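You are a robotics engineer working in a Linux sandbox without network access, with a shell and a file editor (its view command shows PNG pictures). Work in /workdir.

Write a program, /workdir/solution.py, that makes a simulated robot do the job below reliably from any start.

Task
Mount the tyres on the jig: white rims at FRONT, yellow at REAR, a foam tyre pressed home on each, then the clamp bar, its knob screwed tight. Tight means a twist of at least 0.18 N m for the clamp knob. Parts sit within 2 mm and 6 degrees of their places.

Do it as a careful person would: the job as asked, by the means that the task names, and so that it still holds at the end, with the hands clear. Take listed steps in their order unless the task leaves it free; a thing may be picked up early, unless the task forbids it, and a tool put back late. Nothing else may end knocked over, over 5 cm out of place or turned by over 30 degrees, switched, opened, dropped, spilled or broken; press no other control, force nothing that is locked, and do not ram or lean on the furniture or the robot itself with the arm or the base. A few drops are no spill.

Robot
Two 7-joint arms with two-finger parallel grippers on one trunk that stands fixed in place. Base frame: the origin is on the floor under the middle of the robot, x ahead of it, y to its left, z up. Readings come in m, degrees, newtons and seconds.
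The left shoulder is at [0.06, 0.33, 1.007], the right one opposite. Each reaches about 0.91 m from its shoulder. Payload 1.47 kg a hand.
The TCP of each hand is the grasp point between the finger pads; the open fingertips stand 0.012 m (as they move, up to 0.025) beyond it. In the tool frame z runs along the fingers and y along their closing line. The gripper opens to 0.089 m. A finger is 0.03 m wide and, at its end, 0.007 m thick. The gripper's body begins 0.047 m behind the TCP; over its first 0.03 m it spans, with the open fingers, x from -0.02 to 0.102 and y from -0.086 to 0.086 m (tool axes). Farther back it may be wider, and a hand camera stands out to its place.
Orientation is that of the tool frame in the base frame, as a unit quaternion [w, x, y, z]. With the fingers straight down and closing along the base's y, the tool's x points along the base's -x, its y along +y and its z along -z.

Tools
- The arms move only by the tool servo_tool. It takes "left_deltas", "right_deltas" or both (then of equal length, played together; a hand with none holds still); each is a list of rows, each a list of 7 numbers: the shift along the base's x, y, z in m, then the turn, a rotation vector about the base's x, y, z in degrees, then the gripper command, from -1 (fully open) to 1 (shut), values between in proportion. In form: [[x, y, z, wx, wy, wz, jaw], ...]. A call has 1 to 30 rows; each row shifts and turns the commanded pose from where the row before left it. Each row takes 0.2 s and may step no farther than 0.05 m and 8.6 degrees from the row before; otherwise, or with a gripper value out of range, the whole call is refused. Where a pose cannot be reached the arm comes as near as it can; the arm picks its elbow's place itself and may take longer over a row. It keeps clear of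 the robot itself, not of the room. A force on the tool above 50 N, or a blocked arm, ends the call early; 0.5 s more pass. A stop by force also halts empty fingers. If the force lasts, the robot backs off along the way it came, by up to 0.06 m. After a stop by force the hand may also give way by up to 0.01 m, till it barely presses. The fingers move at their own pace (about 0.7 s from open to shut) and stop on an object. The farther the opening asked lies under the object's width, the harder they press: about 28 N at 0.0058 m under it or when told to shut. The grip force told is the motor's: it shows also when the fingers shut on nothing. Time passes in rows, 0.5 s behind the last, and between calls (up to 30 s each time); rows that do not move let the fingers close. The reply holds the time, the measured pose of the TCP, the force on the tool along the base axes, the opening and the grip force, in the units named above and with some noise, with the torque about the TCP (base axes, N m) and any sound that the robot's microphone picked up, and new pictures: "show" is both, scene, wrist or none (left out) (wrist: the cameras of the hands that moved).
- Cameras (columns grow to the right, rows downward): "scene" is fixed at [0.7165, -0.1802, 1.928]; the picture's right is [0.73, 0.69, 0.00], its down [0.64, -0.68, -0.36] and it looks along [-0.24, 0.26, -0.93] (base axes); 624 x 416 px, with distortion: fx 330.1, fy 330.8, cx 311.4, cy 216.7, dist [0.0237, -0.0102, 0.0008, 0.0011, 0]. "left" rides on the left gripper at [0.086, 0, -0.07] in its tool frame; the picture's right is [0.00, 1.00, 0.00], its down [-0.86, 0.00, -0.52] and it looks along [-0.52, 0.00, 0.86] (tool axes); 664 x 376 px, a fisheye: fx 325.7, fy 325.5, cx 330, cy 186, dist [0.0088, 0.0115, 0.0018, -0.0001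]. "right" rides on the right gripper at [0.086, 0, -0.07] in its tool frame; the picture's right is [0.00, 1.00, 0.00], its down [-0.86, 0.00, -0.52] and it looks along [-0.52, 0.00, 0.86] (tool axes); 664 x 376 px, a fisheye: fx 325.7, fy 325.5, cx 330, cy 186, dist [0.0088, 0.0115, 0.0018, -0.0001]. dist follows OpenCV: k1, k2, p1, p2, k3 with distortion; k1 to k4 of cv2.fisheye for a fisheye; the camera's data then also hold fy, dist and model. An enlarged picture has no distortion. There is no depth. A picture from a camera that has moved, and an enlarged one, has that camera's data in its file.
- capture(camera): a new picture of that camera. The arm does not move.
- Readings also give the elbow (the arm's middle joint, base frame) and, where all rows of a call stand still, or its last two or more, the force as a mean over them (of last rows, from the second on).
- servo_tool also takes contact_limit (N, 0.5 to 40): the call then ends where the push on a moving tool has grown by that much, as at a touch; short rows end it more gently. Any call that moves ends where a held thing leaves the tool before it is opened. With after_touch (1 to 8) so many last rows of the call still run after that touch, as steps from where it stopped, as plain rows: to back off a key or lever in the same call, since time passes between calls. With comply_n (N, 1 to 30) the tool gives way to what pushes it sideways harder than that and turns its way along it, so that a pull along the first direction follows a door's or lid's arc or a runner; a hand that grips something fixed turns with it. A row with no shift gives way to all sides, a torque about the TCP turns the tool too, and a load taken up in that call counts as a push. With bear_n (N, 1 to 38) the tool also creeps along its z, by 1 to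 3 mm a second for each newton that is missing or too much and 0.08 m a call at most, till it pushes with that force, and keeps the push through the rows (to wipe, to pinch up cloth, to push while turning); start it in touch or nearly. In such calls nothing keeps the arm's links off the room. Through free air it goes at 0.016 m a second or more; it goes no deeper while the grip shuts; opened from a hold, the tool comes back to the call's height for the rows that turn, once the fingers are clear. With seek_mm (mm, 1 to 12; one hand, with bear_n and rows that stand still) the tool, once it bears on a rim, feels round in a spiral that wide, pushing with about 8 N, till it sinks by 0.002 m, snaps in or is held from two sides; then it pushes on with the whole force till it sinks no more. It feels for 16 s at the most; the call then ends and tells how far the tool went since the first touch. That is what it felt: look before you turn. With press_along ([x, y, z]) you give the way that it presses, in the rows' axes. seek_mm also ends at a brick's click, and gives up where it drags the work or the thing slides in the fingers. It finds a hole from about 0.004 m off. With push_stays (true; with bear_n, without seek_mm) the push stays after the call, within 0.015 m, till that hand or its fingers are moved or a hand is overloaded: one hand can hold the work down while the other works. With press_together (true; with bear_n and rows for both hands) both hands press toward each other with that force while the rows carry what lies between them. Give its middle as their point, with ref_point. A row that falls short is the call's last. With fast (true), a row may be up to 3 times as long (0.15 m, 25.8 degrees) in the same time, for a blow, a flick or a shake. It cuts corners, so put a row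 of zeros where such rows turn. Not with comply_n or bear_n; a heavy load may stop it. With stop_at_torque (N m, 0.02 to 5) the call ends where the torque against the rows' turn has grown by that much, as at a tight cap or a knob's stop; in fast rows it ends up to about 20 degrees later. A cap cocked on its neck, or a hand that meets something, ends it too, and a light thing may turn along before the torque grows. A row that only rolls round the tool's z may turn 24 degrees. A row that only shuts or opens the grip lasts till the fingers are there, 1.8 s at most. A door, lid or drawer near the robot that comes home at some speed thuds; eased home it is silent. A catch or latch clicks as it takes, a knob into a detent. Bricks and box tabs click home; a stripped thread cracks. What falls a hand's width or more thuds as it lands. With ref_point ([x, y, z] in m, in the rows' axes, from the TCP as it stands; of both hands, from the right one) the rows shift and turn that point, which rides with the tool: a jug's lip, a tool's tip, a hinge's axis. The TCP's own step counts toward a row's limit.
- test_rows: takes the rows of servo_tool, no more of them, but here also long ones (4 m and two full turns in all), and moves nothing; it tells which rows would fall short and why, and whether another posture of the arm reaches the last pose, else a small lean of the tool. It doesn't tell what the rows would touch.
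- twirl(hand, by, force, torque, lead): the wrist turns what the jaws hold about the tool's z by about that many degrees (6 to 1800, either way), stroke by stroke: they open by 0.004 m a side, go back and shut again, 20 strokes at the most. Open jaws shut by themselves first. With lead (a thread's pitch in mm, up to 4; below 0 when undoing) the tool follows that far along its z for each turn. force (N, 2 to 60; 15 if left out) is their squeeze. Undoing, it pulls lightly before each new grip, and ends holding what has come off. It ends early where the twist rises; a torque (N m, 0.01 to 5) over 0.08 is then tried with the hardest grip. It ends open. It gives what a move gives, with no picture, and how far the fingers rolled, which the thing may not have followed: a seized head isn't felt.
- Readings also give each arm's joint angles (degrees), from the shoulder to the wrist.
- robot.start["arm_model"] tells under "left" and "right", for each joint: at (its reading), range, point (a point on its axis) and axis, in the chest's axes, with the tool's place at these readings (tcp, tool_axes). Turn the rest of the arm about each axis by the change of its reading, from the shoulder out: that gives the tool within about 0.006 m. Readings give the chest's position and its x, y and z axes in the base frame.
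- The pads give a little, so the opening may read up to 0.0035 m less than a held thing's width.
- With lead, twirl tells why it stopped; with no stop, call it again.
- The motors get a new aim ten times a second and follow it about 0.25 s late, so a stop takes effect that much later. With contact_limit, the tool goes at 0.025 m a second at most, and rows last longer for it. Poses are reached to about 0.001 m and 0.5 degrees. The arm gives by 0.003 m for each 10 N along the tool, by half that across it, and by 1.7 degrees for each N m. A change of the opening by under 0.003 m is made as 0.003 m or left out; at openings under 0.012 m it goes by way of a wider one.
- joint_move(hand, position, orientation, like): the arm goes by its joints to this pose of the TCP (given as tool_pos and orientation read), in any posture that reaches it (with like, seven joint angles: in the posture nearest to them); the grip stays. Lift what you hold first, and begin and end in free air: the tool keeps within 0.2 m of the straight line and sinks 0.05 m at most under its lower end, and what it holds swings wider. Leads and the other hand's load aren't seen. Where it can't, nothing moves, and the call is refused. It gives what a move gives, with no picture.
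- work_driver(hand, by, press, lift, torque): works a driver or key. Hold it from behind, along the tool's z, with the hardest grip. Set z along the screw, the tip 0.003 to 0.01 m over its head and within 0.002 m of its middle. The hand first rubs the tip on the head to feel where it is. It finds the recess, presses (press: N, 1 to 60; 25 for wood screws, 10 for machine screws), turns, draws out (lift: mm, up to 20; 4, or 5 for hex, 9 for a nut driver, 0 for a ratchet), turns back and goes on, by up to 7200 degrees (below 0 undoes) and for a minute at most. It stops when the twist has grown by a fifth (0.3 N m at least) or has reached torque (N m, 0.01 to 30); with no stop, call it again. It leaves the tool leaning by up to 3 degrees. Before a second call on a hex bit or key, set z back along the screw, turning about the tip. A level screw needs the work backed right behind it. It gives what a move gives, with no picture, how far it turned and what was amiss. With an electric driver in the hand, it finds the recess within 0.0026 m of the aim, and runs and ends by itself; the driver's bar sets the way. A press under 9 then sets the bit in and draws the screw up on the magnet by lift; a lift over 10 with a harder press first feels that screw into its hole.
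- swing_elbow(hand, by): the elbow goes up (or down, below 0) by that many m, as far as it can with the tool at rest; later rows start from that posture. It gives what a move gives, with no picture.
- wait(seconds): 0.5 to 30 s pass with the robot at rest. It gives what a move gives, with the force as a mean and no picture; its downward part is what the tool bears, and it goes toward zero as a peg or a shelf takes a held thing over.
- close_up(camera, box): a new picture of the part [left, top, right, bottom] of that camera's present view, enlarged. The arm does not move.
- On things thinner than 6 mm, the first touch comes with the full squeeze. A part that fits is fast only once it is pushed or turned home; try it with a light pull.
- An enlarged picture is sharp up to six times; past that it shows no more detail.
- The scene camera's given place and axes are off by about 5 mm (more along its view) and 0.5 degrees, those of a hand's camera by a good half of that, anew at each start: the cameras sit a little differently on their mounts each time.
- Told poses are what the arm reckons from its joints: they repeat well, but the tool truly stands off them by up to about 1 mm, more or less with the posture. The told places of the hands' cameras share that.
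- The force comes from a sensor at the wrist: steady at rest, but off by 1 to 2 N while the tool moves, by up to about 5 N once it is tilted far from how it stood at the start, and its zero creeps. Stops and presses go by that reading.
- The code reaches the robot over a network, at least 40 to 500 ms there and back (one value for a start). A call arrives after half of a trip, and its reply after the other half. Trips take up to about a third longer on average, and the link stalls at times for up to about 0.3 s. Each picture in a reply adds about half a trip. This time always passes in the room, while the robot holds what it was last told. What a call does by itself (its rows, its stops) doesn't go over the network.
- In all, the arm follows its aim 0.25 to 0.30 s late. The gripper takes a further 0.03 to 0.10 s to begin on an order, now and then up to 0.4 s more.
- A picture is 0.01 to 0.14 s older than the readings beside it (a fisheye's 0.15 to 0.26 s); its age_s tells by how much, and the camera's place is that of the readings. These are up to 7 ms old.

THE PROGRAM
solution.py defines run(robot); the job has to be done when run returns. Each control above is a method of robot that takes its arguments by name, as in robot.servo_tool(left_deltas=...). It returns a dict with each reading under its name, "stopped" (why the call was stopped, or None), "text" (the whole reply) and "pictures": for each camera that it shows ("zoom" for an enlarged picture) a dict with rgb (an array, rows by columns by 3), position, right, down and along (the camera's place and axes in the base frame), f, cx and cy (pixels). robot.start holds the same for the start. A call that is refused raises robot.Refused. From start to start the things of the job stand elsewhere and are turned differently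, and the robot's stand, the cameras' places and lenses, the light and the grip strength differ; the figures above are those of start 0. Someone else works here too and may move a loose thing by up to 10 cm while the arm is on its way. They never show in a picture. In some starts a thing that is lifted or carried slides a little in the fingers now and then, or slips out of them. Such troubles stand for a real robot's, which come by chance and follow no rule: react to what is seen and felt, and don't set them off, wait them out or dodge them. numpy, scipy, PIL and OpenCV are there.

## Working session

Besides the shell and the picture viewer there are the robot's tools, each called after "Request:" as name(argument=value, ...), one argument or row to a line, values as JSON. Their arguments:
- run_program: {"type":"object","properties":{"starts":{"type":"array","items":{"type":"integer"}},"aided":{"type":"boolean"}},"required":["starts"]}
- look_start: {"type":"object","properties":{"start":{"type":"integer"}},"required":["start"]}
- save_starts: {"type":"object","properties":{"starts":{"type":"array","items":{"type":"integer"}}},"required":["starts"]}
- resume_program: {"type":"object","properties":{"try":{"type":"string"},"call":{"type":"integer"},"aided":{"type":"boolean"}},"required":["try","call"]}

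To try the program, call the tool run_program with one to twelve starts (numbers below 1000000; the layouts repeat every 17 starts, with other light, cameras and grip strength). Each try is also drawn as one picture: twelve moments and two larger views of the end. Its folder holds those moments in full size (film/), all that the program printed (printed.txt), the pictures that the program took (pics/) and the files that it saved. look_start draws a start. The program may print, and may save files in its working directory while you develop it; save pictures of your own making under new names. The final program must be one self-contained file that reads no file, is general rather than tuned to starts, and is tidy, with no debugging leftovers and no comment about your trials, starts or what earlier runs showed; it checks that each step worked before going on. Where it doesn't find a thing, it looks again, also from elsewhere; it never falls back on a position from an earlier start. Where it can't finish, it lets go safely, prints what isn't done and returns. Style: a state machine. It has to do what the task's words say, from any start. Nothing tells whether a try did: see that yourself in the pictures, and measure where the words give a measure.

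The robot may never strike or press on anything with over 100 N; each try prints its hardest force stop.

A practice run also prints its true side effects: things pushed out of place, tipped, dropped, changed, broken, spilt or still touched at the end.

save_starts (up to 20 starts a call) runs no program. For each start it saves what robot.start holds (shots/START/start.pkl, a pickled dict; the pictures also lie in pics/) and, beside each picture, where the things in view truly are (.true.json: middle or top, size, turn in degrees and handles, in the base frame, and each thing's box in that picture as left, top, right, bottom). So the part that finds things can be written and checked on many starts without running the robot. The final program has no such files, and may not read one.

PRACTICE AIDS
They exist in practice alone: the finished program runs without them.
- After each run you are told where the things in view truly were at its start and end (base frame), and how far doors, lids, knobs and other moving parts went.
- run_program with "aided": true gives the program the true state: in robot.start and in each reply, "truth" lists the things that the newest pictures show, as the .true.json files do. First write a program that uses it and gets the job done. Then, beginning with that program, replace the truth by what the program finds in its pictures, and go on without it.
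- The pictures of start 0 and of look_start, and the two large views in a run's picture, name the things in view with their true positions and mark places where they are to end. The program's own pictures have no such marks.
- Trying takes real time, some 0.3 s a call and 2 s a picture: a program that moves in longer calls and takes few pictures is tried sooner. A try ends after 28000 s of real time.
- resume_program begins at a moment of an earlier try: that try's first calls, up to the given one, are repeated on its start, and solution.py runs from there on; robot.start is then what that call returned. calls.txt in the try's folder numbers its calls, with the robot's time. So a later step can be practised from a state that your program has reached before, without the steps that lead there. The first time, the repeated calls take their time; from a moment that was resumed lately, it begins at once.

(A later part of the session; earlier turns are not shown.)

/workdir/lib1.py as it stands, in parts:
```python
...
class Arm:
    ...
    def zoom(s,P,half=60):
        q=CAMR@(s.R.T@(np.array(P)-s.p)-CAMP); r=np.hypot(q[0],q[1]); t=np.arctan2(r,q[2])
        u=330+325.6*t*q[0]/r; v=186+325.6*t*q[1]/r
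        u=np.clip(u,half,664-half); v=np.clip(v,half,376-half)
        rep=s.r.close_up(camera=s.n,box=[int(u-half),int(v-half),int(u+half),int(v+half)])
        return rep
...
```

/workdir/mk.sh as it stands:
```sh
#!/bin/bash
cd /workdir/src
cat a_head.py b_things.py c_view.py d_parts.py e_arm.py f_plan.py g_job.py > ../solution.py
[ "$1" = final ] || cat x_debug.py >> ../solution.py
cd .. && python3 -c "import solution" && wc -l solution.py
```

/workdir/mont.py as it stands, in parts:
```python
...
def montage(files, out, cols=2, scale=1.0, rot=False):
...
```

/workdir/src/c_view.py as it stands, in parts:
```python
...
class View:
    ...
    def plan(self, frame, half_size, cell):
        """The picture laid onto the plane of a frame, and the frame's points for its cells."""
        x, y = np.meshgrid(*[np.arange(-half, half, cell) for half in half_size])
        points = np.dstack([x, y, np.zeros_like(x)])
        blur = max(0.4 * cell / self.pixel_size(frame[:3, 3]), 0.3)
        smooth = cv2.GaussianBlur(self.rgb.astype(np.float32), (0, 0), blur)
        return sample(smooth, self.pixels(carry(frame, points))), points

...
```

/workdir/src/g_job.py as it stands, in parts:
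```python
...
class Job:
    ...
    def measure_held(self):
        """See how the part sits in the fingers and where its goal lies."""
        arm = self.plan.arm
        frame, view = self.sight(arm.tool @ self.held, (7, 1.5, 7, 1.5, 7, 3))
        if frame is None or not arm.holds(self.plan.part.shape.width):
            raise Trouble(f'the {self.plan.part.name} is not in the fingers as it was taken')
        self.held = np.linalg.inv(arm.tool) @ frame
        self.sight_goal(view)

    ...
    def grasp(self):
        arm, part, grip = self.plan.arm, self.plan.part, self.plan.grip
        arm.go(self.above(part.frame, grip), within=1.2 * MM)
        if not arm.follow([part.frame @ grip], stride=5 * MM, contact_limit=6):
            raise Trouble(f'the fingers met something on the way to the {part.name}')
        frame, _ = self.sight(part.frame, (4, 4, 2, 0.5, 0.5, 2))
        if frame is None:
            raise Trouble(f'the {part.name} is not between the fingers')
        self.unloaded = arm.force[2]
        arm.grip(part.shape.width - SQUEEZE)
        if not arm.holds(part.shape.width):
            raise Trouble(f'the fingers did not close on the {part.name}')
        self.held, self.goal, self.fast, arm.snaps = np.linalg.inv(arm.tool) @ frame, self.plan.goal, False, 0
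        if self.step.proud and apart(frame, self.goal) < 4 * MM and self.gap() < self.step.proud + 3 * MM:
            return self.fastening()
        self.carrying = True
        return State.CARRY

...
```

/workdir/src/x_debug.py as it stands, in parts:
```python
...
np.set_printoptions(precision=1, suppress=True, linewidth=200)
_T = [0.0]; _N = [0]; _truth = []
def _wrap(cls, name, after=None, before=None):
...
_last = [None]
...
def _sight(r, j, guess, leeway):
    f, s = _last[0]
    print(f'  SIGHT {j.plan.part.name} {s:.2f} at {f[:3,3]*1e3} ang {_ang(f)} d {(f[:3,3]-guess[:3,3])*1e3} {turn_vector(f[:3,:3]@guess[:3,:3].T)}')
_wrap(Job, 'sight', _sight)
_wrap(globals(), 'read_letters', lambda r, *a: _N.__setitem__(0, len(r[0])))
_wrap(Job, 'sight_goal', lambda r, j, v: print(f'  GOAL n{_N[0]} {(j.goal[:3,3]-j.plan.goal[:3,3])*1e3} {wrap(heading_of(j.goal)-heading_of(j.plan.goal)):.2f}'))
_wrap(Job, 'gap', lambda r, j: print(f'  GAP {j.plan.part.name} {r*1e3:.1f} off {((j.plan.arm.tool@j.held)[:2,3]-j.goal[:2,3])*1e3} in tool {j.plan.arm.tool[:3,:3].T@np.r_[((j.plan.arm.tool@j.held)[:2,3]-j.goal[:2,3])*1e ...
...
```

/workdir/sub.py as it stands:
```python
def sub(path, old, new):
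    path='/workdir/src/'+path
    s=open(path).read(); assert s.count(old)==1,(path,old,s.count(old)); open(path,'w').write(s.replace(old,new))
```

View /workdir/runs/019_start1/film.png

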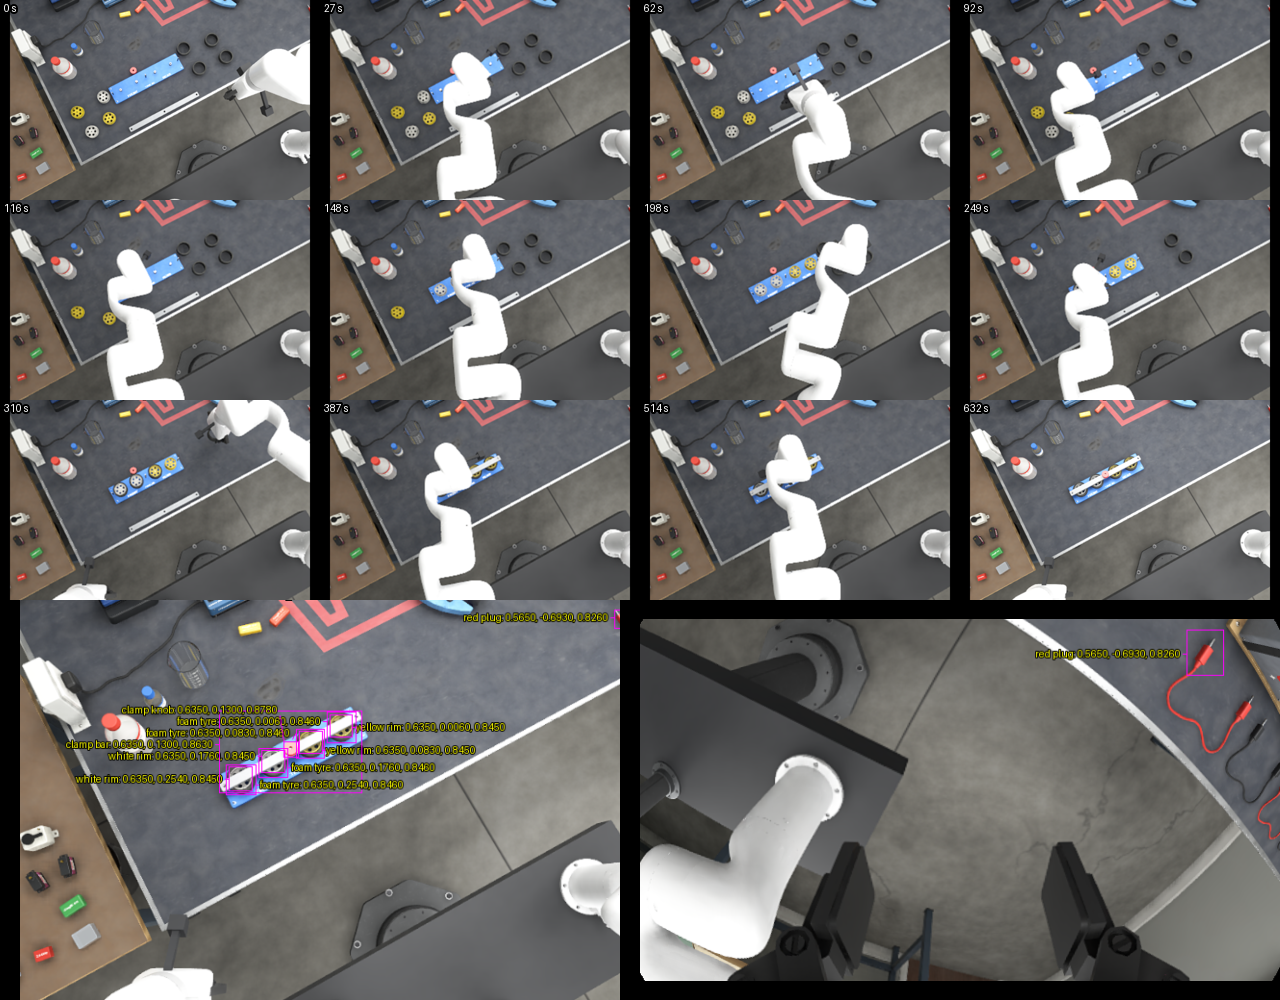

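```bash
cd /workdir; for s in 3 10 1 13; do echo == $s; grep -E '^[A-Z_]+: |CAL|HELD|left the tool|thud|crack' runs/019_start$s/printed.txt | cut -c1-150; done
```

```text
== 3
6 ## CALIBRATE white rim on the FRONT outer peg
  CAL left [583.5  80.2 833.6] -0.14 [1.23, -0.72, 0.08, -0.14, 0.05, 0.09]
  CAL right [583.3  78.8 831.5] -0.14 [1.62, 0.68, 2.06, -0.31, 0.43, 0.23]
  HELD left white rim [ 0.3  1.1 -1.4] [ 0.4 -0.2  0.1]
  HELD left white rim [ 0.1  1.7 -0.9] [ 0.4 -0.2  0.2]
  HELD left white rim [-0.8  1.2  1.2] [ 0.1 -0.   0. ]
  HELD left white rim [-0.3  1.6  0.9] [ 0.1  0.1 -0.1]
  HELD left yellow rim [-0.3 -1.6  1.2] [-0.1  0.3 -0.2]
  HELD left yellow rim [-0.5 -1.6  1.4] [-0.1  0.3 -0. ]
  HELD left yellow rim [ 0.7 -1.6  0.2] [-0.4  0.4  0.2]
  HELD left yellow rim [ 0.6 -1.4  0.4] [-0.5  0.4  0.1]
  HELD left foam tyre [-0.6  1.5  0. ] [-0.6 -0.3  0.3]
  HELD left foam tyre [-0.3  1.8  0.1] [-0.6 -0.3  0.3]
CARRY: the foam tyre is not in the fingers as it was taken
  HELD right foam tyre [-0.3  1.5  1.1] [ 0.2 -2.   0. ]
  HELD right foam tyre [-0.7  1.8  1.1] [-0.  -2.   0.3]
  HELD right foam tyre [-0.1 -0.9  0.7] [0.2 0.  1.6]
  HELD right foam tyre [ 0.4 -0.9  1.1] [0.2 0.  1.4]
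  HELD right foam tyre [-0.4 -1.1 -0.8] [ 0.2  0.2 -2.9]
  HELD right foam tyre [-0.4 -1.  -0.3] [ 0.1  0.3 -2.8]
  HELD left clamp bar [-1.3  1.5  3.6] [ 0.7 -2.  -0. ]
  HELD left clamp bar [1.3 1.5 1.3] [ 0.  -0.4  0.1]
  HELD left clamp knob [-1.   1.5  0.7] [-0.  -0.1  0.1]
  HELD left clamp knob [-1.1  1.3  0.6] [-0.1 -0.3  0.1]
== 10
7 ## CALIBRATE white rim on the FRONT outer peg
  CAL left [734.6  80.3 833.8] -0.12 [-0.45, -5.42, 1.64, 0.0, 0.14, -0.05]
  CAL right [733.7  80.4 830.6] -0.04 [3.64, -0.95, -0.32, 0.34, 0.22, 0.15]
  HELD left white rim [-0.1  0.6 -0.6] [0.  0.1 6.4]
  HELD left white rim [ 0.1  0.4 -0.5] [-0.   0.2  6.3]
  HELD left white rim [-0.5  0.3 -1.2] [0.1 0.4 0.1]
  HELD left white rim [-0.6  0.4 -0.4] [0.1 0.4 0.2]
  HELD left yellow rim [-0.3 -0.3  1.3] [-0.6 -0.1 -0.1]
  HELD left yellow rim [-3.8 -0.3  2.6] [-0.3 -3.9  1.4]
  HELD left yellow rim [ 0.5 -1.1 -0.1] [ 0.3  0.  -0.3]
  HELD left yellow rim [ 0.5 -0.7 -0.6] [ 0.4 -0.  -0.2]
  HELD left foam tyre [0.2 0.4 1. ] [0.  0.2 0.4]
  HELD left foam tyre [0.1 0.5 1.5] [-0.1  0.1  0.4]
  HELD left foam tyre [-0.2  0.2  0.8] [-0.1 -0.2 -0.2]
  HELD left foam tyre [-0.1  0.1  0.3] [-0.  -0.2 -0.1]
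  HELD right foam tyre [ 0.4 -1.5  0.2] [ 0.1 -0.7 -0.1]
  HELD right foam tyre [ 0.2 -1.   0.3] [-0.  -0.6 -0.1]
  HELD right foam tyre [-0.5 -1.  -0.3] [ 0.1 -3.9  0. ]
  HELD right foam tyre [-0.5 -1.6 -0.5] [-0.  -3.9 -0. ]
  HELD left clamp bar [0.1 0.7 0.4] [-0.5 -0.9 -0.1]
  HELD left clamp bar [-0.7  0.6  0.2] [-0.4 -0.9 -0.2]
  HELD left clamp knob [-2.1 -0.   1.2] [ 0.  -0.6 -0.1]
  HELD left clamp knob [-1.6 -0.   1.3] [-0.2 -0.1 -0.1]
== 1
7 ## CALIBRATE white rim on the FRONT outer peg
  CAL left [635.9 131.9 833.9] 0.02 [-1.88, -1.37, -2.37, 0.17, -0.22, 0.27]
  CAL right [634.2 131.6 829.7] -0.12 [-0.77, -1.18, -0.29, 0.08, -0.28, -0.17]
  HELD left white rim [-0.2 -0.8 -0.9] [-0.2 -0.5  0.2]
  HELD left white rim [ 0.1 -0.6 -0.5] [-0.3 -0.5  0.1]
  HELD left white rim [-3.6 -0.6  1.7] [-0.9 -2.2 -1.9]
  HELD left white rim [ 0.4 -1.5 -0.8] [-0.  -0.3 -0.5]
  HELD left yellow rim [-0.2  0.5  0.1] [-0.  -0.3  0.1]
  HELD left yellow rim [-0.5  0.3  0.4] [ 0.  -0.4 -0.1]
  HELD left yellow rim [-0.9  0.6  0.1] [-0.4 -0.3 -0.1]
  HELD left yellow rim [-0.7  0.6  0.1] [-0.4 -0.3 -0.1]
  HELD left foam tyre [-0.3 -0.8 -0.5] [-0.2 -0.1  0.4]
  HELD left foam tyre [-0.3 -0.9 -0.3] [-0.1 -0.1  0.4]
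  HELD left foam tyre [-1.2 -1.7  0.8] [-0.2 -0.3  1. ]
  HELD left foam tyre [-1.2 -1.9  0.6] [-0.1 -0.4  1. ]
  HELD right foam tyre [ 0.4 -1.   0.2] [-0.3 -0.2 -0.1]
  HELD right foam tyre [ 0.4 -1.  -0.1] [-0.2 -0.2 -0.1]
  HELD right foam tyre [ 0.4 -0.8  0. ] [-0.3 -0.   1.9]
  HELD right foam tyre [ 0.6 -0.8 -0.2] [-0.1 -0.   2. ]
  HELD left clamp bar [ 0.3 -0.5  0.5] [ 0.4 -0.5  0. ]
  HELD left clamp bar [-0.1 -0.3  1. ] [-0.3 -0.9  0.1]
  HELD left clamp knob [-3.7 -0.5  2.9] [-0.6  1.6 -0.1]
  HELD left clamp knob [-4.  -0.5  3.2] [-0.2  1.4  0. ]
== 13
6 ## CALIBRATE white rim on the FRONT outer peg
  CAL left [633.7  30.3 833. ] -0.13 [0.99, -0.61, -0.94, -0.02, -0.27, -0.42]
  CAL right [634.   30.2 831.5] 0.10 [-0.09, -2.17, -6.26, -0.2, 0.12, 0.08]
  HELD left white rim [0.2 1.2 0.6] [-0.1 -0.2  0.4]
  HELD left white rim [0.7 1.2 0.2] [-0.2 -0.2  0.4]
  HELD left white rim [-0.2  1.3 -0.5] [ 0.2 -0.6  0.3]
  HELD left white rim [ 0.1  1.4 -0.4] [ 0.3 -0.5  0.3]
  HELD left yellow rim [-1.1 -1.3  0. ] [-0.1 -0.1 -0.1]
  HELD left yellow rim [-1.3 -0.9  0.3] [-0.4 -0.2 -0.2]
  HELD right yellow rim [-1.  -0.6 -0.1] [ 0.  -0.   0.1]
  HELD right yellow rim [-0.7 -0.3 -0.3] [-0.1  0.   0.1]
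  HELD left foam tyre [0.2 1.  0. ] [-0.2 -0.6 -0.5]
  HELD left foam tyre [-0.2  0.9 -0.7] [-0.3 -0.6 -0.5]
  HELD left foam tyre [0.9 1.2 0.8] [-0.1 -0.2 -0.5]
  HELD left foam tyre [0.8 0.8 0.4] [-0.  -0.2 -0.5]
  HELD right foam tyre [-0.1 -1.1  0.7] [ 0.4 -0.1 -0. ]
  HELD right foam tyre [-0.3 -0.7 -0. ] [ 0.4 -0.2 -0.2]
  HELD right foam tyre [-0.9 -1.   0.3] [ 0.1 -0.2  0.7]
  HELD right foam tyre [-1.1 -1.1 -0.3] [ 0.1 -0.3  0.7]
  HELD left clamp bar [ 0.8  0.9 -0.4] [ 0.9 -0.5 -0.1]
  HELD left clamp bar [ 0.7  1.  -0.5] [ 0.6 -0.6 -0. ]
  HELD right clamp knob [-0.3 -1.   2. ] [ 0.6 -0.4 -0. ]
  HELD right clamp knob [-0.4 -1.2  2.4] [ 0.9 -0.3 -0. ]
  HELD right clamp knob [-0.3 -1.2  2.5] [ 0.7 -0.3 -0. ]
```

```bash
cd /workdir; n=$(grep -n '^CARRY: ' runs/019_start3/printed.txt | cut -d: -f1); sed -n "$((n-22)),$((n+60))p" runs/019_start3/printed.txt | cut -c1-200; ls runs/019_start3/ runs/019_start3/pics | head -80
```

```text
     223.9 l [585.2 203.5 860.4] h-89.5 l0.7 F[-0.3  0.   0.3] Tz-0.01 op61.5 g27.7  
     225.1 l [585.3 203.5 860.3] h-89.5 l0.6 F[-0.8  0.1  2.2] Tz0.00 op61.5 g27.9  
     226.7 l [585.5 203.4 859.2] h-89.5 l0.6 F[-0.4  0.1  0.1] Tz0.00 op70.8 g0.1  
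     228.0 l [584.9 203.3 919.7] h-89.5 l0.7 F[-0.3  0.   0.1] Tz0.00 op70.8 g0.2  
228 ## CHECK foam tyre on the FRONT outer rim
  SIGHT foam tyre 0.80 at [583.9 203.5 835.6] ang [0.1 0.2 0.3] d [ 0.7 -0.5 -1.8] [0.1 0.2 0. ]
  GOAL n5 [-0.4 -0.8  0.2] 0.06
228 ## CHOOSE foam tyre on the FRONT inner rim
  PLAN right cost 2.8 part [ 480.1 -276.5  820.1] lean 10 h -45>-45
228 ## APPROACH foam tyre on the FRONT inner rim
     232.7 l [ 320.1  470.2 1099.5] h-29.9 l0.3 F[-0.4  0.   0. ] Tz0.00 op70.8 g0.0  
     236.3 r [ 477.6 -274.4  919.8] h-45.3 l10.2 F[-0.2 -0.1  0. ] Tz0.02 op69.9 g0.1  
  SIGHT foam tyre 0.82 at [ 479.5 -277.5  820.4] ang [-0.  -0.3 -0.8] d [-0.6 -1.   0.3] [-0.3  0.2 -0.1]
236 ## GRASP foam tyre on the FRONT inner rim
     239.1 r [ 479.  -276.3  920.3] h-45.2 l9.9 F[-0.3  0.   0.2] Tz0.01 op69.9 g0.0  
     243.0 r [ 476.7 -276.8  846. ] h-45.1 l10.3 F[ 0.1 -0.1  0.1] Tz0.02 op69.9 g0.1  
  SIGHT foam tyre 0.85 at [ 479.3 -277.7  820.3] ang [-0.1 -0.3 -0.8] d [-0.2 -0.2 -0.1] [-0.  0. -0.]
     245.1 r [ 477.1 -276.5  846.5] h-45.2 l10.3 F[0.6 0.1 1.2] Tz0.01 op61.5 g27.9  
245 ## CARRY foam tyre on the FRONT inner rim
     246.4 r [ 477.7 -276.5  919.8] h-45.4 l10.4 F[-0.1  0.  -0.2] Tz0.01 op61.5 g28.2  
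     250.0 r [582.4 126.7 919.6] h-45.2 l10.0 F[-0.5  0.2 -0.1] Tz0.02 op61.5 g27.8  
  SIGHT foam tyre 0.47 at [581.5 127.5 889.1] ang [ 2.8  1.1 -0.7] d [-3.   1.8 -4.3] [ 2.5  1.3 -0. ]
CARRY: the foam tyre is not in the fingers as it was taken
250 ## RECOVER foam tyre on the FRONT inner rim
     251.7 r [582.4 126.5 919.4] h-45.2 l10.0 F[-0.5 -0.2 -0.2] Tz0.03 op61.5 g27.9  
     255.2 r [ 477.8 -276.2  920.1] h-45.1 l10.3 F[-0.8  0.  -0.1] Tz0.02 op61.5 g28.2  
     261.4 r [ 478.4 -276.3  846.8] h-45.2 l10.3 F[-0.5 -0.3  0.1] Tz0.03 op61.5 g27.6 stopped in row 27 (right hand): the force on the tool changed by as much as was asked; the commanded pose now  
     263.0 r [ 478.4 -276.3  846.8] h-45.2 l10.3 F[-0.5 -0.3  0.2] Tz0.03 op70.5 g0.0  
     264.3 r [ 477.5 -276.   919.2] h-45.2 l10.3 F[-0.5 -0.2  0.1] Tz0.02 op70.5 g0.0  
264 ## SURVEY foam tyre on the FRONT inner rim
  LOOSE [('foam tyre', [479.0, -278.0, 820.0]), ('foam tyre', [601.0, -288.0, 820.0]), ('foam tyre', [616.0, -162.0, 820.0]), ('clamp knob', [479.0, 105.0, 824.0]), ('clamp bar', [414.0, 56.0, 822.0])
264 ## CHOOSE foam tyre on the FRONT inner rim
  PLAN right cost 2.8 part [ 479.5 -277.5  820.4] lean 10 h -45>-45
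264 ## APPROACH foam tyre on the FRONT inner rim
     266.6 r [ 478.3 -275.9  920.1] h-45.1 l10.3 F[-0.5 -0.2 -0.2] Tz0.02 op70.5 g0.1  
  SIGHT foam tyre 0.83 at [ 479.  -279.   820.3] ang [ 0.  -0.3 -0.7] d [-0.5 -1.5 -0.1] [ 0.1 -0.   0. ]
267 ## GRASP foam tyre on the FRONT inner rim
     270.1 r [ 477.5 -278.5  919.7] h-45.2 l10.2 F[-0.4  0.1  0.2] Tz0.02 op70.5 g0.2  
     274.1 r [ 477.5 -276.8  847.6] h-45.2 l10.2 F[-0.5  0.4 -0.1] Tz0.01 op70.5 g0.0  
  SIGHT foam tyre 0.86 at [ 478.7 -279.2  820.4] ang [-0.1 -0.3 -0.8] d [-0.3 -0.2  0.1] [-0.2  0.  -0. ]
     276.1 r [ 477.6 -276.7  848. ] h-45.2 l10.3 F[-0.1 -0.1  0.7] Tz0.02 op61.5 g27.3  
276 ## CARRY foam tyre on the FRONT inner rim
     277.4 r [ 477.  -277.5  919.5] h-45.2 l10.2 F[-0.4 -0.1 -0.2] Tz0.02 op61.5 g27.7  
     281.3 r [581.5 126.3 919. ] h-45.1 l10.1 F[-0.7 -0.1 -0.5] Tz0.02 op61.5 g28.1  
  SIGHT foam tyre 0.87 at [581.8 123.9 891.2] ang [ 1.4  1.2 -0.7] d [-0.6  0.1 -0.2] [ 1.7  1.1 -0. ]
  GOAL n9 [-0.1 -0.2  0.9] -0.06
  HELD right foam tyre [-0.3  1.5  1.1] [ 0.2 -2.   0. ]
281 ## SEAT foam tyre on the FRONT inner rim
     283.1 r [583.  127.6 890.1] h-45.1 l11.8 F[-0.6  0.6 -0.4] Tz0.01 op61.5 g28.5  
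  SIGHT foam tyre 0.87 at [583.4 124.7 862.3] ang [ 0.1  0.2 -1. ] d [-0.5  0.1 -0.1] [-0.1  0.2 -0.3]
  GOAL n5 [-0.8  0.1  0.3] -0.02
  HELD right foam tyre [-0.7  1.8  1.1] [-0.  -2.   0.3]
     284.8 r [581.5 128.3 889.9] h-44.6 l12.2 F[-0.2  0.4 -0.2] Tz0.01 op61.5 g27.9  
     286.0 r [582.5 128.4 890. ] h-45.2 l11.8 F[-0.5  0.1  0. ] Tz0.01 op61.5 g28.2  
     289.6 r [583.1 128.7 863.1] h-44.8 l12.0 F[-0.8 -0.5  1. ] Tz0.02 op61.5 g27.7 stopped in row 14 (right hand): the force on the tool changed by as much as was asked; the commanded pose now  
  GAP foam tyre 1.9 off [1.  0.7] in tool [ 0.2 -1.2  0. ] right snaps 0
290 ## PRESS foam tyre on the FRONT inner rim
     291.6 r [582.9 128.6 862.3] h-44.9 l12.3 F[-4.6 -4.   9.9] Tz0.00 op61.5 g28.3  ['heard: snap']
     292.9 r [582.8 128.6 862.3] h-44.8 l12.2 F[-4.3 -3.8 13.1] Tz0.00 op61.5 g27.9  
     294.1 r [582.8 128.6 862.3] h-44.8 l12.2 F[-4.9 -4.2 14.7] Tz0.00 op61.5 g27.9  
294 ## RELEASE foam tyre on the FRONT inner rim
     296.0 r [582.8 128.6 862.3] h-44.8 l12.1 F[-4.4 -3.1  6.2] Tz0.01 op61.5 g28.1  
     297.4 r [582.8 128.6 862.3] h-44.8 l12.1 F[-3.1 -1.7  2.4] Tz0.02 op61.5 g27.9  
     299.1 r [582.9 128.7 860.8] h-44.8 l12.1 F[-0.4  0.1  0.1] Tz0.01 op70.5 g0.1  
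     300.4 r [583.4 129.  919.6] h-44.8 l12.0 F[-0.4 -0.1  0.1] Tz0.01 op70.5 g0.0  
300 ## CHECK foam tyre on the FRONT inner rim
  SIGHT foam tyre 0.86 at [583.2 125.3 833.8] ang [-0.  -0.1 -0.8] d [ 0.6  0.3 -1.5] [-0.  -0.1  0. ]
  GOAL n9 [-0.8  0.1  0.3] -0.04
300 ## CHOOSE foam tyre on the REAR inner rim
  PLAN right cost 1.3 part [ 601.  -287.6  820.2] lean 0 h 90>90
300 ## APPROACH foam tyre on the REAR inner rim
     306.1 r [ 600.1 -288.2  917.9] h90.0 l0.7 F[-0.1  0.2  0.1] Tz0.01 op70.5 g0.1  
  SIGHT foam tyre 0.85 at [ 600.2 -287.4  819.8] ang [0.3 0.1 0.5] d [-0.8  0.2 -0.4] [0.  0.6 0.1]
306 ## GRASP foam tyre on the REAR inner rim
     309.2 r [ 600.3 -286.7  916.9] h89.8 l0.4 F[-0.4  0.2  0.5] Tz0.02 op70.5 g0.0  
     313.1 r [ 600.7 -288.2  845. ] h89.8 l0.4 F[-0.4  0.3  0. ] Tz0.01 op70.5 g0.0  
  SIGHT foam tyre 0.84 at [ 600.8 -287.8  819.8] ang [ 0.6 -0.2 -1.3] d [ 0.6 -0.4  0. ] [ 0.3 -0.3 -1.8]
     315.4 r [ 600.7 -288.3  845.3] h89.8 l0.3 F[-0.3  0.2  0.3] Tz0.01 op61.5 g27.2  
315 ## CARRY foam tyre on the REAR inner rim
     316.7 r [ 599.9 -287.6  917.7] h89.8 l0.4 F[-0.3  0.3  0. ] Tz0.01 op61.5 g27.4  
     319.9 r [583.3  32.8 917. ] h90.2 l0.4 F[-0.4  0.3  0. ] Tz0.01 op61.5 g27.7  
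  SIGHT foam tyre 0.85 at [582.6  32.7 891.9] ang [-0.1 -0.2 -0.9] d [-1.  -0.5  0.4] [-0.4  0.5  0. ]
  GOAL n5 [-0.1  0.2  0.1] 0.00
runs/019_start3/:
calls.txt
film
film.png
pics
printed.txt
solution.py

runs/019_start3/pics:
000_left.json
000_left.png
000_right.json
000_right.png
000_scene.json
000_scene.png
004_zoom.json
004_zoom.png
006_zoom.json
006_zoom.png
009_zoom.json
009_zoom.png
011_zoom.json
011_zoom.png
014_zoom.json
014_zoom.png
016_zoom.json
016_zoom.png
019_zoom.json
019_zoom.png
023_zoom.json
023_zoom.png
025_zoom.json
025_zoom.png
028_zoom.json
028_zoom.png
030_zoom.json
030_zoom.png
033_zoom.json
033_zoom.png
035_zoom.json
035_zoom.png
038_zoom.json
038_zoom.png
042_zoom.json
042_zoom.png
044_zoom.json
044_zoom.png
047_zoom.json
047_zoom.png
051_zoom.json
051_zoom.png
056_zoom.json
056_zoom.png
058_zoom.json
058_zoom.png
064_zoom.json
064_zoom.png
067_zoom.json
067_zoom.png
071_zoom.json
071_zoom.png
075_zoom.json
075_zoom.png
078_zoom.json
078_zoom.png
084_zoom.json
084_zoom.png
087_zoom.json
087_zoom.png
091_zoom.json
091_zoom.png
095_zoom.json
095_zoom.png
098_zoom.json
098_zoom.png
104_zoom.json
104_zoom.png
106_zoom.json
106_zoom.png
110_zoom.json
```

```bash
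cd /workdir; grep -n close_up runs/019_start3/calls.txt | awk 'NR>40 && NR<60' | cut -c1-160; cat mont.py; cat lib1.py | head -40; cat ev1.py | head -40
```

```text
120:120 228.2 s close_up
123:123 236.5 s close_up
126:126 243.3 s close_up
130:130 250.2 s close_up
137:137 266.8 s close_up
140:140 274.3 s close_up
144:144 281.5 s close_up
146:146 283.4 s close_up
157:157 300.6 s close_up
159:159 306.4 s close_up
162:162 313.4 s close_up
166:166 320.1 s close_up
168:168 322.3 s close_up
178:178 337.8 s close_up
180:180 340.8 s close_up
183:183 346.6 s close_up
187:187 352.1 s close_up
189:189 354.2 s close_up
198:198 368.8 s close_up
import sys, cv2, numpy as np, os
def montage(files, out, cols=2, scale=1.0, rot=False):
    ims=[]
    for f in files:
        im=cv2.imread(f)
        if rot: im=im[::-1,::-1].copy()
        if scale!=1: im=cv2.resize(im,None,fx=scale,fy=scale,interpolation=cv2.INTER_AREA if scale<1 else cv2.INTER_CUBIC)
        cv2.putText(im,os.path.basename(f)[:-4],(5,18),0,0.55,(0,255,255),1)
        ims.append(im)
    H=max(i.shape[0] for i in ims); W=max(i.shape[1] for i in ims)
    ims=[cv2.copyMakeBorder(i,0,H-i.shape[0],0,W-i.shape[1],0) for i in ims]
    while len(ims)%cols: ims.append(np.zeros_like(ims[0]))
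    cv2.imwrite(out,np.vstack([np.hstack(ims[i:i+cols]) for i in range(0,len(ims),cols)]))
if __name__=='__main__':
    montage(sys.argv[4:], sys.argv[1], int(sys.argv[2]), float(sys.argv[3]))
import numpy as np, cv2, pickle, json, time
from scipy.spatial.transform import Rotation as Rot
np.set_printoptions(precision=4,suppress=True,linewidth=170)
def quat2R(q):
    return Rot.from_quat([q[1], q[2], q[3], q[0]]).as_matrix()
def R2quat(R):
    x,y,z,w=Rot.from_matrix(R).as_quat(); return [float(w),float(x),float(y),float(z)]
DOWN = np.array([[-1.,0,0],[0,1,0],[0,0,-1]])
def down(yaw=180., lean=0., roll=0.):
    return Rot.from_euler('z', yaw, degrees=True).as_matrix() @ Rot.from_euler('y', lean, degrees=True).as_matrix() @ Rot.from_euler('x', roll, degrees=True).as_matrix() @ DOWN
CAMP=np.array([0.086,0,-0.07]); CAMR=np.array([[0,1,0],[-0.856,0,-0.517],[-0.517,0,0.856]])
def jaw_for(w): return float(np.clip(1-2*w/0.0889,-1,1))
def tip(w): return 0.012+np.sqrt(0.055**2-(0.035465-(0.0889-w)/2)**2)-0.042039
class Arm:
    def __init__(s, robot, name, jaw=-1.):
        s.r=robot; s.n=name; s.jaw=jaw; s.upd(robot.start); s.sg=1 if name=='left' else -1; s.sync()
    def sync(s): s.cp=s.p.copy(); s.cR=s.R.copy()
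    def upd(s, rep):
        s.rep=rep
        s.p=np.array(rep[s.n+'_tool_pos'],float); s.R=quat2R(rep[s.n+'_orientation'])
        s.F=np.array(rep[s.n+'_force']); s.op=rep[s.n+'_opening']; s.q=rep[s.n+'_joint angles']; s.T=np.array(rep[s.n+'_wrist_torque'])
    def log(s,tag=''):
        rep=s.rep
        known=('time_s','left_','right_','chest','left joints allow','right joints allow')
        extra=[l for l in rep['text'].split('\n') if not l.startswith(known)]
        e=Rot.from_matrix(s.R@DOWN.T).as_euler('ZYX',degrees=True)
        print(f"{rep['time_s']:.1f} {s.n[0]} {tag} p{s.p} e{e.round(1)} err{((s.p-s.cp)*1e3).round(1)}{Rot.from_matrix(s.R@s.cR.T).as_rotvec(degrees=True).round(1)} F{s.F} T{s.T} op {s.op} g {rep[s.n+'_finger_force']}", 'STOP '+str(rep['stopped']) if rep['stopped'] else '', extra if extra else '')
    def rows(s, rows, tag='', **k):
        rep=s.r.servo_tool(**{s.n+'_deltas':[[float(x) for x in r] for r in rows]}, **k)
        for r in rows:
            s.cp=s.cp+np.array(r[:3]); s.cR=Rot.from_rotvec(r[3:6],degrees=True).as_matrix()@s.cR
        s.upd(rep); s.log(tag)
        if rep['stopped'] or 'bear_n' in k: s.sync()
        return rep
    def go(s, p=None, R=None, step=0.04, ang=8., jaw=None, hold=1, d=None, **k):
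        if jaw is not None: s.jaw=jaw
        if d is None: d=np.zeros(3) if p is None else np.array(p)-s.cp
        d=np.array(d,float)
        w=np.zeros(3) if R is None else Rot.from_matrix(R@s.cR.T).as_rotvec(degrees=True)
        n=int(max(1,np.ceil(np.linalg.norm(d)/step),np.ceil(np.linalg.norm(w)/ang)))
import sys,glob,json,pickle,time; sys.path.insert(0,'/workdir')
from solution import *
np.set_printoptions(precision=1,suppress=True,linewidth=170)
def ld(p):
    p=p[:-4] if p.endswith('.png') else p
    d=json.load(open(p+'.json')); d['rgb']=cv2.imread(p+'.png')[:,:,::-1].copy(); return d
def truth(s):
    T=json.load(open(glob.glob(f'shots/{s%17}/pics/*scene*.true.json')[0]))['things']
    return [t for t in T if t['name'] in SHAPES]
if __name__=='__main__':
  for d in sys.argv[1:]:
    s=int(d.split('start')[1].strip('/')); Z=sorted(glob.glob(d+'/pics/*zoom.png')); T=truth(s)
    if len(Z)<16: print(d,spot_jig(View(ld(Z[0])))); continue
    seen=set()
    for i,arm,y in ((7,'left',0),(8,'left',0.28),(15,'right',-0.28)):
        j,m=pickle.load(open(f'{d}/{arm}.pkl','rb')); v=View(ld(Z[i])).corrected(m); t0=time.time()
        F=find_parts(v,[RIM,TYRE,KNOB]+([BAR] if y==0 else []),j@pose([-0.02,y,-0.012]),(0.2,0.3))
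        out=[]
        for p,sc in F:
            c=carry(p.frame,[0,0,p.shape.height/2]); k=min(range(10),key=lambda k:np.linalg.norm(c-T[k]['centre'])); t=T[k]
            e=(c-t['centre'])*1e3
            if t['name']!=p.name or np.linalg.norm(e)>6: out.append(f'FALSE {p.name} {sc:.2f} {(c-j[:3,3])*1e3}')
            else:
                seen.add(k); out.append(f"{p.name[:1]+p.name.split()[1][0]} {sc:.2f} {e}"+(f" {wrap(heading_of(p.frame)-t['yaw'],p.shape.symmetry):.0f}" if p.shape.symmetry else ''))
        print(s,arm[0],f'{time.time()-t0:.1f}s',' | '.join(out))
    if len(seen)<10: print('   MISSED',[T[k] for k in range(10) if k not in seen])
```

```bash
cd /workdir; python3 mont.py v/m.png 2 1 runs/019_start3/pics/{126,130,140,144}_zoom.png; python3 -c "
import cv2; print(cv2.imread('/workdir/v/m.png').shape)"
```

```text
(996, 1328, 3)[ WARN:0@0.007] global loadsave.cpp:275 findDecoder imread_('runs/019_start3/pics/126_zoom.png'): can't open/read file: check file path/integrity
[ WARN:0@0.007] global loadsave.cpp:275 findDecoder imread_('runs/019_start3/pics/130_zoom.png'): can't open/read file: check file path/integrity
[ WARN:0@0.007] global loadsave.cpp:275 findDecoder imread_('runs/019_start3/pics/140_zoom.png'): can't open/read file: check file path/integrity
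[ WARN:0@0.007] global loadsave.cpp:275 findDecoder imread_('runs/019_start3/pics/144_zoom.png'): can't open/read file: check file path/integrity
Traceback (most recent call last):
  File "/workdir/mont.py", line 15, in <module>
    montage(sys.argv[4:], sys.argv[1], int(sys.argv[2]), float(sys.argv[3]))
    ~~~~~~~^^^^^^^^^^^^^^^^^^^^^^^^^^^^^^^^^^^^^^^^^^^^^^^^^^^^^^^^^^^^^^^^^
  File "/workdir/mont.py", line 10, in montage
    H=max(i.shape[0] for i in ims); W=max(i.shape[1] for i in ims)
  File "/workdir/mont.py", line 10, in <genexpr>
    H=max(i.shape[0] for i in ims); W=max(i.shape[1] for i in ims)
          ^^^^^^^
AttributeError: 'NoneType' object has no attribute 'shape'
```

View /workdir/v/m.png

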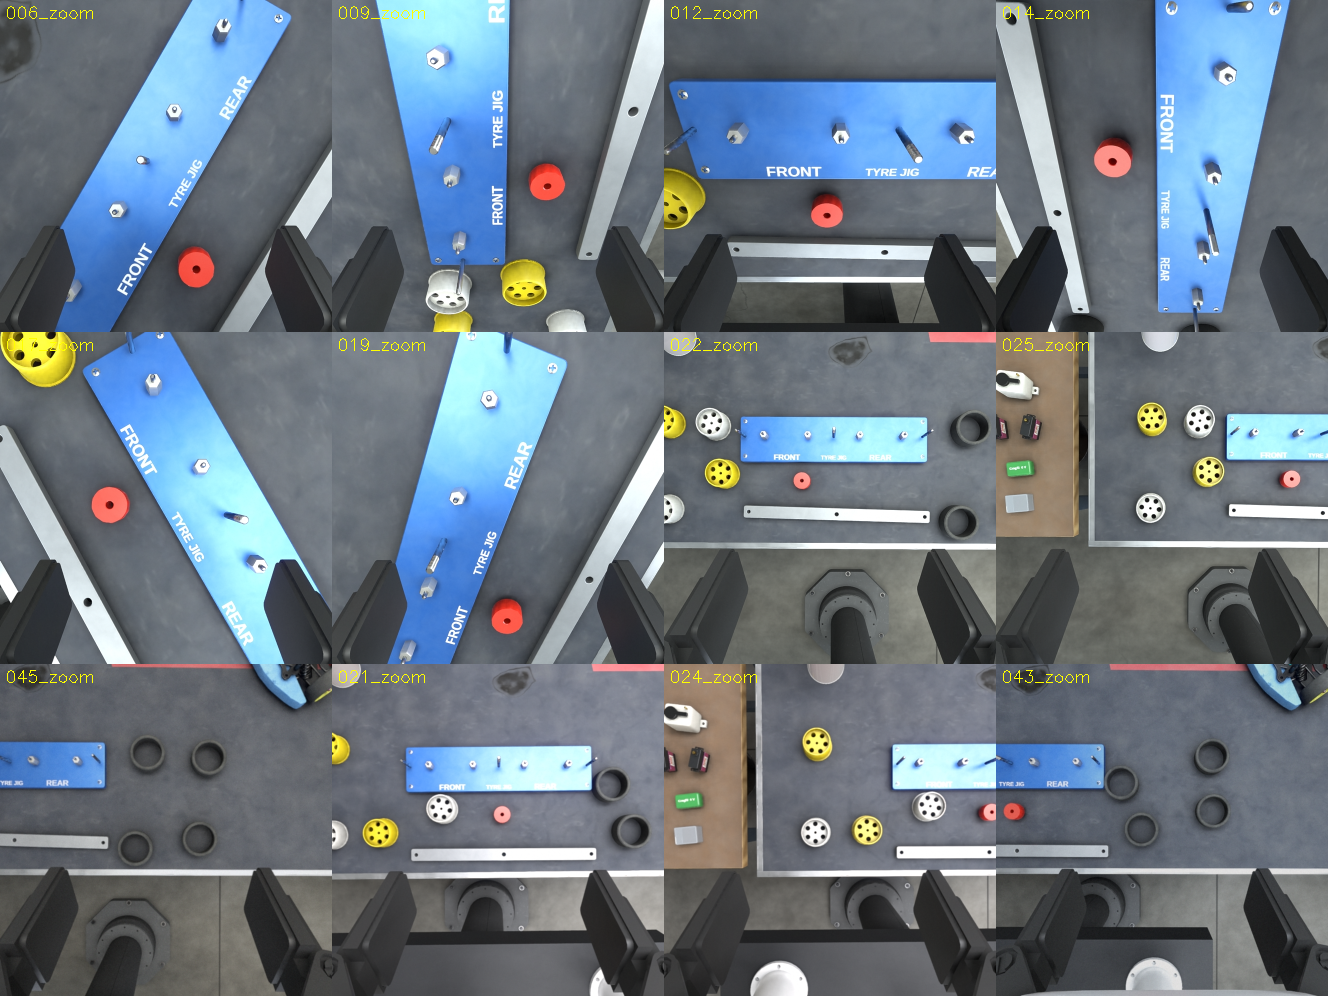

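```bash
cd /workdir; ls runs/019_start3/pics | grep zoom.png | tr '\n' ' '; echo; grep close_up runs/019_start3/calls.txt | cut -d' ' -f1 | tr '\n' ' '; cat runs/019_start3/pics/004_zoom.json
```

```text
004_zoom.png 006_zoom.png 009_zoom.png 011_zoom.png 014_zoom.png 016_zoom.png 019_zoom.png 023_zoom.png 025_zoom.png 028_zoom.png 030_zoom.png 033_zoom.png 035_zoom.png 038_zoom.png 042_zoom.png 044_zoom.png 047_zoom.png 051_zoom.png 056_zoom.png 058_zoom.png 064_zoom.png 067_zoom.png 071_zoom.png 075_zoom.png 078_zoom.png 084_zoom.png 087_zoom.png 091_zoom.png 095_zoom.png 098_zoom.png 104_zoom.png 106_zoom.png 110_zoom.png 114_zoom.png 117_zoom.png 122_zoom.png 125_zoom.png 128_zoom.png 133_zoom.png 135_zoom.png 146_zoom.png 150_zoom.png 153_zoom.png 158_zoom.png 166_zoom.png 169_zoom.png 174_zoom.png 176_zoom.png 188_zoom.png 190_zoom.png 194_zoom.png 198_zoom.png 200_zoom.png 211_zoom.png 213_zoom.png 217_zoom.png 221_zoom.png 223_zoom.png 233_zoom.png 236_zoom.png 240_zoom.png 244_zoom.png 246_zoom.png 251_zoom.png 254_zoom.png 258_zoom.png 262_zoom.png 264_zoom.png 338_zoom.png 
3 5 7 9 11 13 15 18 20 22 24 26 28 30 33 35 37 40 44 46 51 53 56 60 62 67 69 72 76 78 83 85 88 92 94 99 101 104 108 110 120 123 126 130 137 140 144 146 157 159 162 166 168 178 180 183 187 189 198 201 204 208 210 215 217 221 225 227 294 {"position": [0.5818, -0.1629, 1.8991], "right": [0.9961, 0.0883, 0.0], "down": [0.0862, -0.9733, -0.2128], "along": [-0.0188, 0.2119, -0.9771], "f": 356.5, "cx": 312.1, "cy": 215.7, "age_s": 0.066}
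```

```bash
cd /workdir; cat > pic.py <<'E'
import sys,glob,re
def pics(d):
    Z=sorted(glob.glob(d+'/pics/*zoom.png'),key=lambda p:int(re.findall(r'(\d+)_zoom',p)[0]))
    C=[(int(l.split()[0]),float(l.split()[1])) for l in open(d+'/calls.txt') if 'close_up' in l]
    return [(c,t,z) for (c,t),z in zip(C,Z)]
def at(d,t): return min(pics(d),key=lambda x:abs(x[1]-t))[2]
if __name__=='__main__':
    from mont import montage
    d=sys.argv[1]; f=[at(d,float(t)) for t in sys.argv[4:]]; print(f)
    montage(f,'v/m.png',int(sys.argv[2]),float(sys.argv[3]))
E
python3 pic.py runs/019_start3 2 0.9 243 250 274 281
```

```text
['runs/019_start3/pics/153_zoom.png', 'runs/019_start3/pics/158_zoom.png', 'runs/019_start3/pics/169_zoom.png', 'runs/019_start3/pics/174_zoom.png']
```

View /workdir/v/m.png

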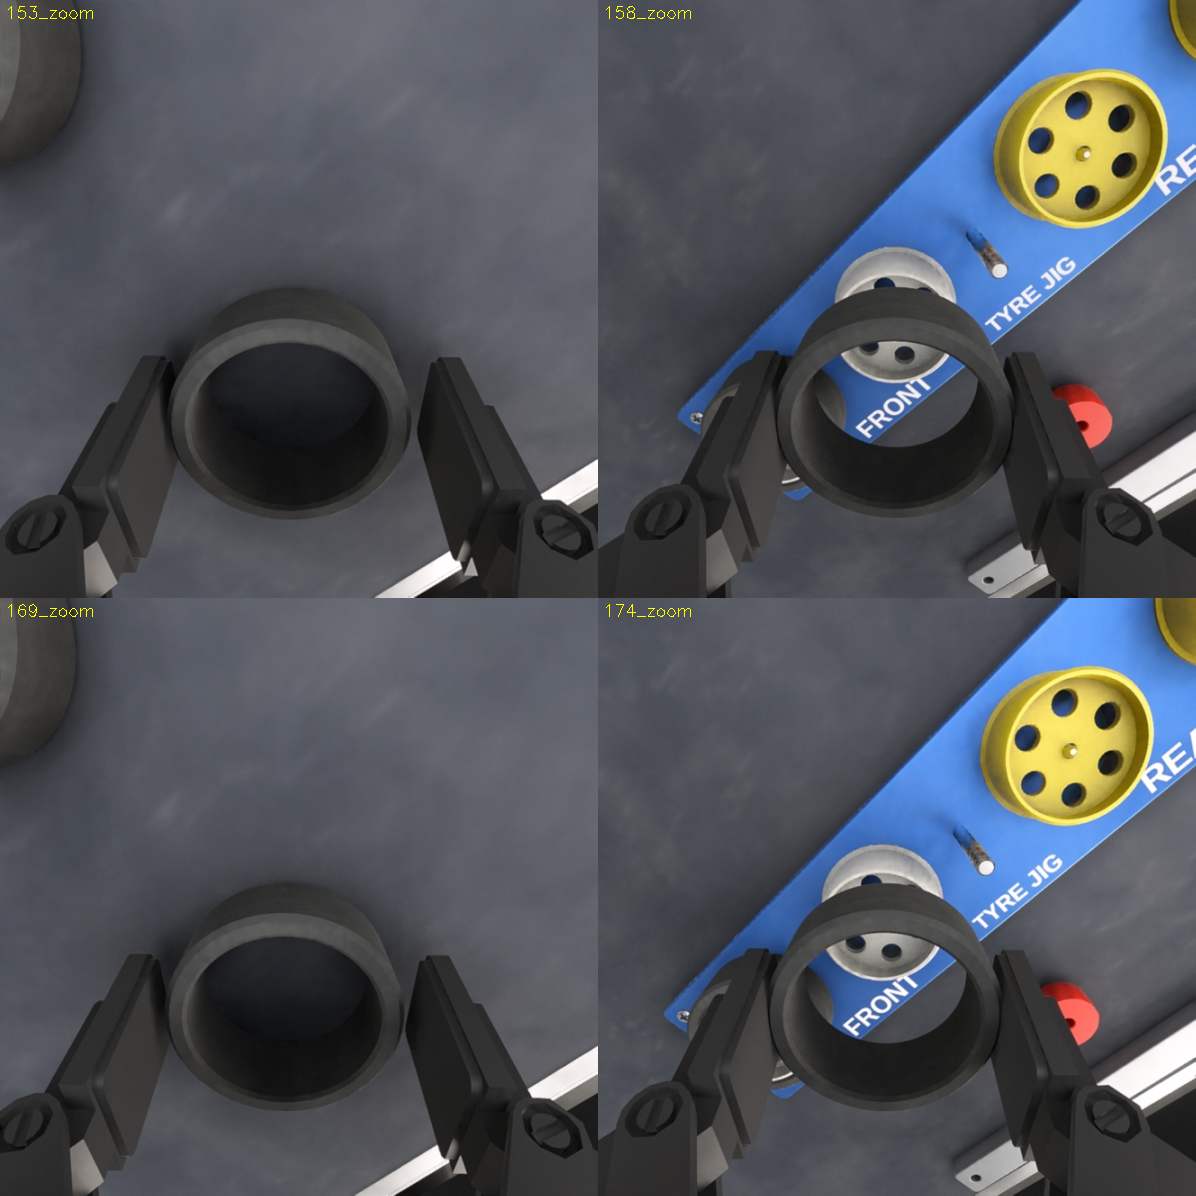

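```bash
cd /workdir; cat sub.py; python3 - <<'E'
from sub import sub
sub('g_job.py', """        self.held, self.goal, self.fast, arm.snaps = np.linalg.inv(arm.tool) @ frame, self.plan.goal, False, 0
""", """        self.held, self.goal, self.fast, arm.snaps = np.linalg.inv(arm.tool) @ frame, self.plan.goal, False, 0
        self.held[1, 3] = 0     # the closing fingers have centred it
""")
sub('g_job.py', "(7, 1.5, 7, 1.5, 7, 3))", "(7, 3, 7, 1.5, 7, 3))")
s=open('src/x_debug.py').read()
s=s.replace("_T = [0.0];", """import builtins as _b, pickle as _pk
_log = [None]
def print(*a, **k):
    if _log[0] is None: _log[0] = open('log.txt', 'w')
    _b.print(*a, **k, file=_log[0], flush=True)
    if not str(a[0]).startswith(' ') and '##' not in str(a[0]): _b.print(f'{_T[0]:.0f}', *a, **k)
_S = []
_T = [0.0];""")
s=s.replace("""    f, s = _last[0]
""","""    f, s = _last[0]
    a = j.plan.arm
    _S.append(dict(t=_T[0], name=j.plan.part.name, guess=guess, leeway=leeway, tool=a.tool, mount=a.mount, arm=a.name, frame=f, score=s, jig=a.jig, grip=j.plan.grip, goal=j.plan.goal, eye=r[1].eye))
    _pk.dump(_S, open('sights.pkl', 'wb'))
""")
open('src/x_debug.py','w').write(s)
E
./mk.sh; grep -n -A32 '## APPROACH clamp knob' runs/019_start1/printed.txt | cut -c1-190
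```

```text
def sub(path, old, new):
    path='/workdir/src/'+path
    s=open(path).read(); assert s.count(old)==1,(path,old,s.count(old)); open(path,'w').write(s.replace(old,new))
1175 solution.py
340:368 ## APPROACH clamp knob on the stud
341-     372.8 l [685.6 165.5 925.4] h0.0 l10.2 F[ 0.2  0.4 -0.1] Tz-0.02 op37.6 g0.0  
342-  SIGHT clamp knob 0.96 at [689.4 166.9 824.5] ang [-0.1  0.2  0.7] d [ 0.8  1.  -0.8] [-0.1  0.5 -0. ]
343-373 ## GRASP clamp knob on the stud
344-     376.1 l [686.5 167.2 926.6] h-0.0 l9.8 F[ 0.3  0.2 -0.2] Tz-0.01 op37.6 g0.1  
345-     380.0 l [686.9 167.  856.3] h-0.0 l9.8 F[ 0.3  0.4 -0.2] Tz-0.01 op37.6 g0.0  
346-  SIGHT clamp knob 0.95 at [688.7 167.1 823.2] ang [ 0.  -0.   0.7] d [-0.6  0.3 -1.3] [ 0.1 -0.2 -0. ]
347-     381.7 l [687.  166.9 856.5] h-0.0 l9.8 F[0.4 0.5 0.1] Tz-0.02 op30.0 g25.8  
348-382 ## CARRY clamp knob on the stud
349-     382.9 l [686.3 166.7 926.1] h0.0 l10.0 F[ 0.6  0.4 -0.2] Tz-0.02 op30.0 g25.8  
350-     386.8 l [636.  134.5 926.3] h-89.9 l10.1 F[ 0.3  0.1 -0.1] Tz-0.01 op30.0 g25.9  
351-  SIGHT clamp knob 0.79 at [636.4 134.9 891.9] ang [ -1.7   0.8 -89.3] d [ 0.3  2.3 -1.1] [-1.4  0.5 -0. ]
352-  GOAL n7 [-0.3 -0.   0.3] -0.03
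353-  HELD left clamp knob [-3.7 -0.5  2.9] [-0.6  1.6 -0.1]
354-387 ## SEAT clamp knob on the stud
355-     388.2 l [635.2 130.2 921.4] h-90.0 l8.5 F[ 0.1  0.  -0.4] Tz0.00 op30.0 g26.2  
356-  SIGHT clamp knob 0.81 at [636.1 131.8 886.7] ang [  0.2  -0.5 -89.2] d [ 0.   0.3 -0.4] [ 0.2 -0.4 -0. ]
357-  GOAL n9 [-0.2 -0.   0.1] -0.07
358-  HELD left clamp knob [-4.  -0.5  3.2] [-0.2  1.4  0. ]
359-     389.6 l [634.9 130.7 923.1] h-90.4 l8.8 F[ 0.4  0.3 -0.2] Tz-0.01 op30.0 g25.9  
360-     392.3 l [635.1 130.7 910.4] h-89.8 l8.7 F[0.7 0.4 0.2] Tz0.02 op30.0 g25.9 stopped in row 8 (left hand): the force on the tool changed by as much as was asked; the commanded pose no
361-  GAP clamp knob 5.6 off [-0.1  0.3] in tool [-0.3  0.1 -0. ] left snaps 0
362-392 ## SCREW clamp knob on the stud
363-     393.4 l [635.1 130.7 910.4] h-89.8 l8.7 F[0.1 0.7 2.1] Tz0.02 op30.0 g26.5  
364-  GAP clamp knob 5.6 off [-0.1  0.3] in tool [-0.3  0.1 -0. ] left snaps 0
365-  TWIST 0.020
366-     395.6 l [635.1 130.5 910.2] h-149.5 l8.2 F[ 5.4 -2.2  0.8] Tz0.02 op30.0 g25.9  
367-  TWIST 0.029
368-     397.5 l [635.2 130.4 910.2] h-149.5 l8.1 F[ 0.2 -0.1  0.3] Tz0.00 op38.4 g0.0  
369-     404.2 l [634.1 134.3 909.1] h89.9 l9.2 F[-0.1  0.3  0. ] Tz-0.01 op38.4 g0.0  
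370-     406.0 l [633.2 134.1 908.8] h129.8 l9.3 F[0.  0.2 0. ] Tz0.00 op38.4 g0.1  
371-     407.1 l [634.3 133.9 910.2] h130.2 l8.7 F[ 0.4  0.7 -0.1] Tz0.01 op38.4 g0.0  
372-  TWIST 0.009
```

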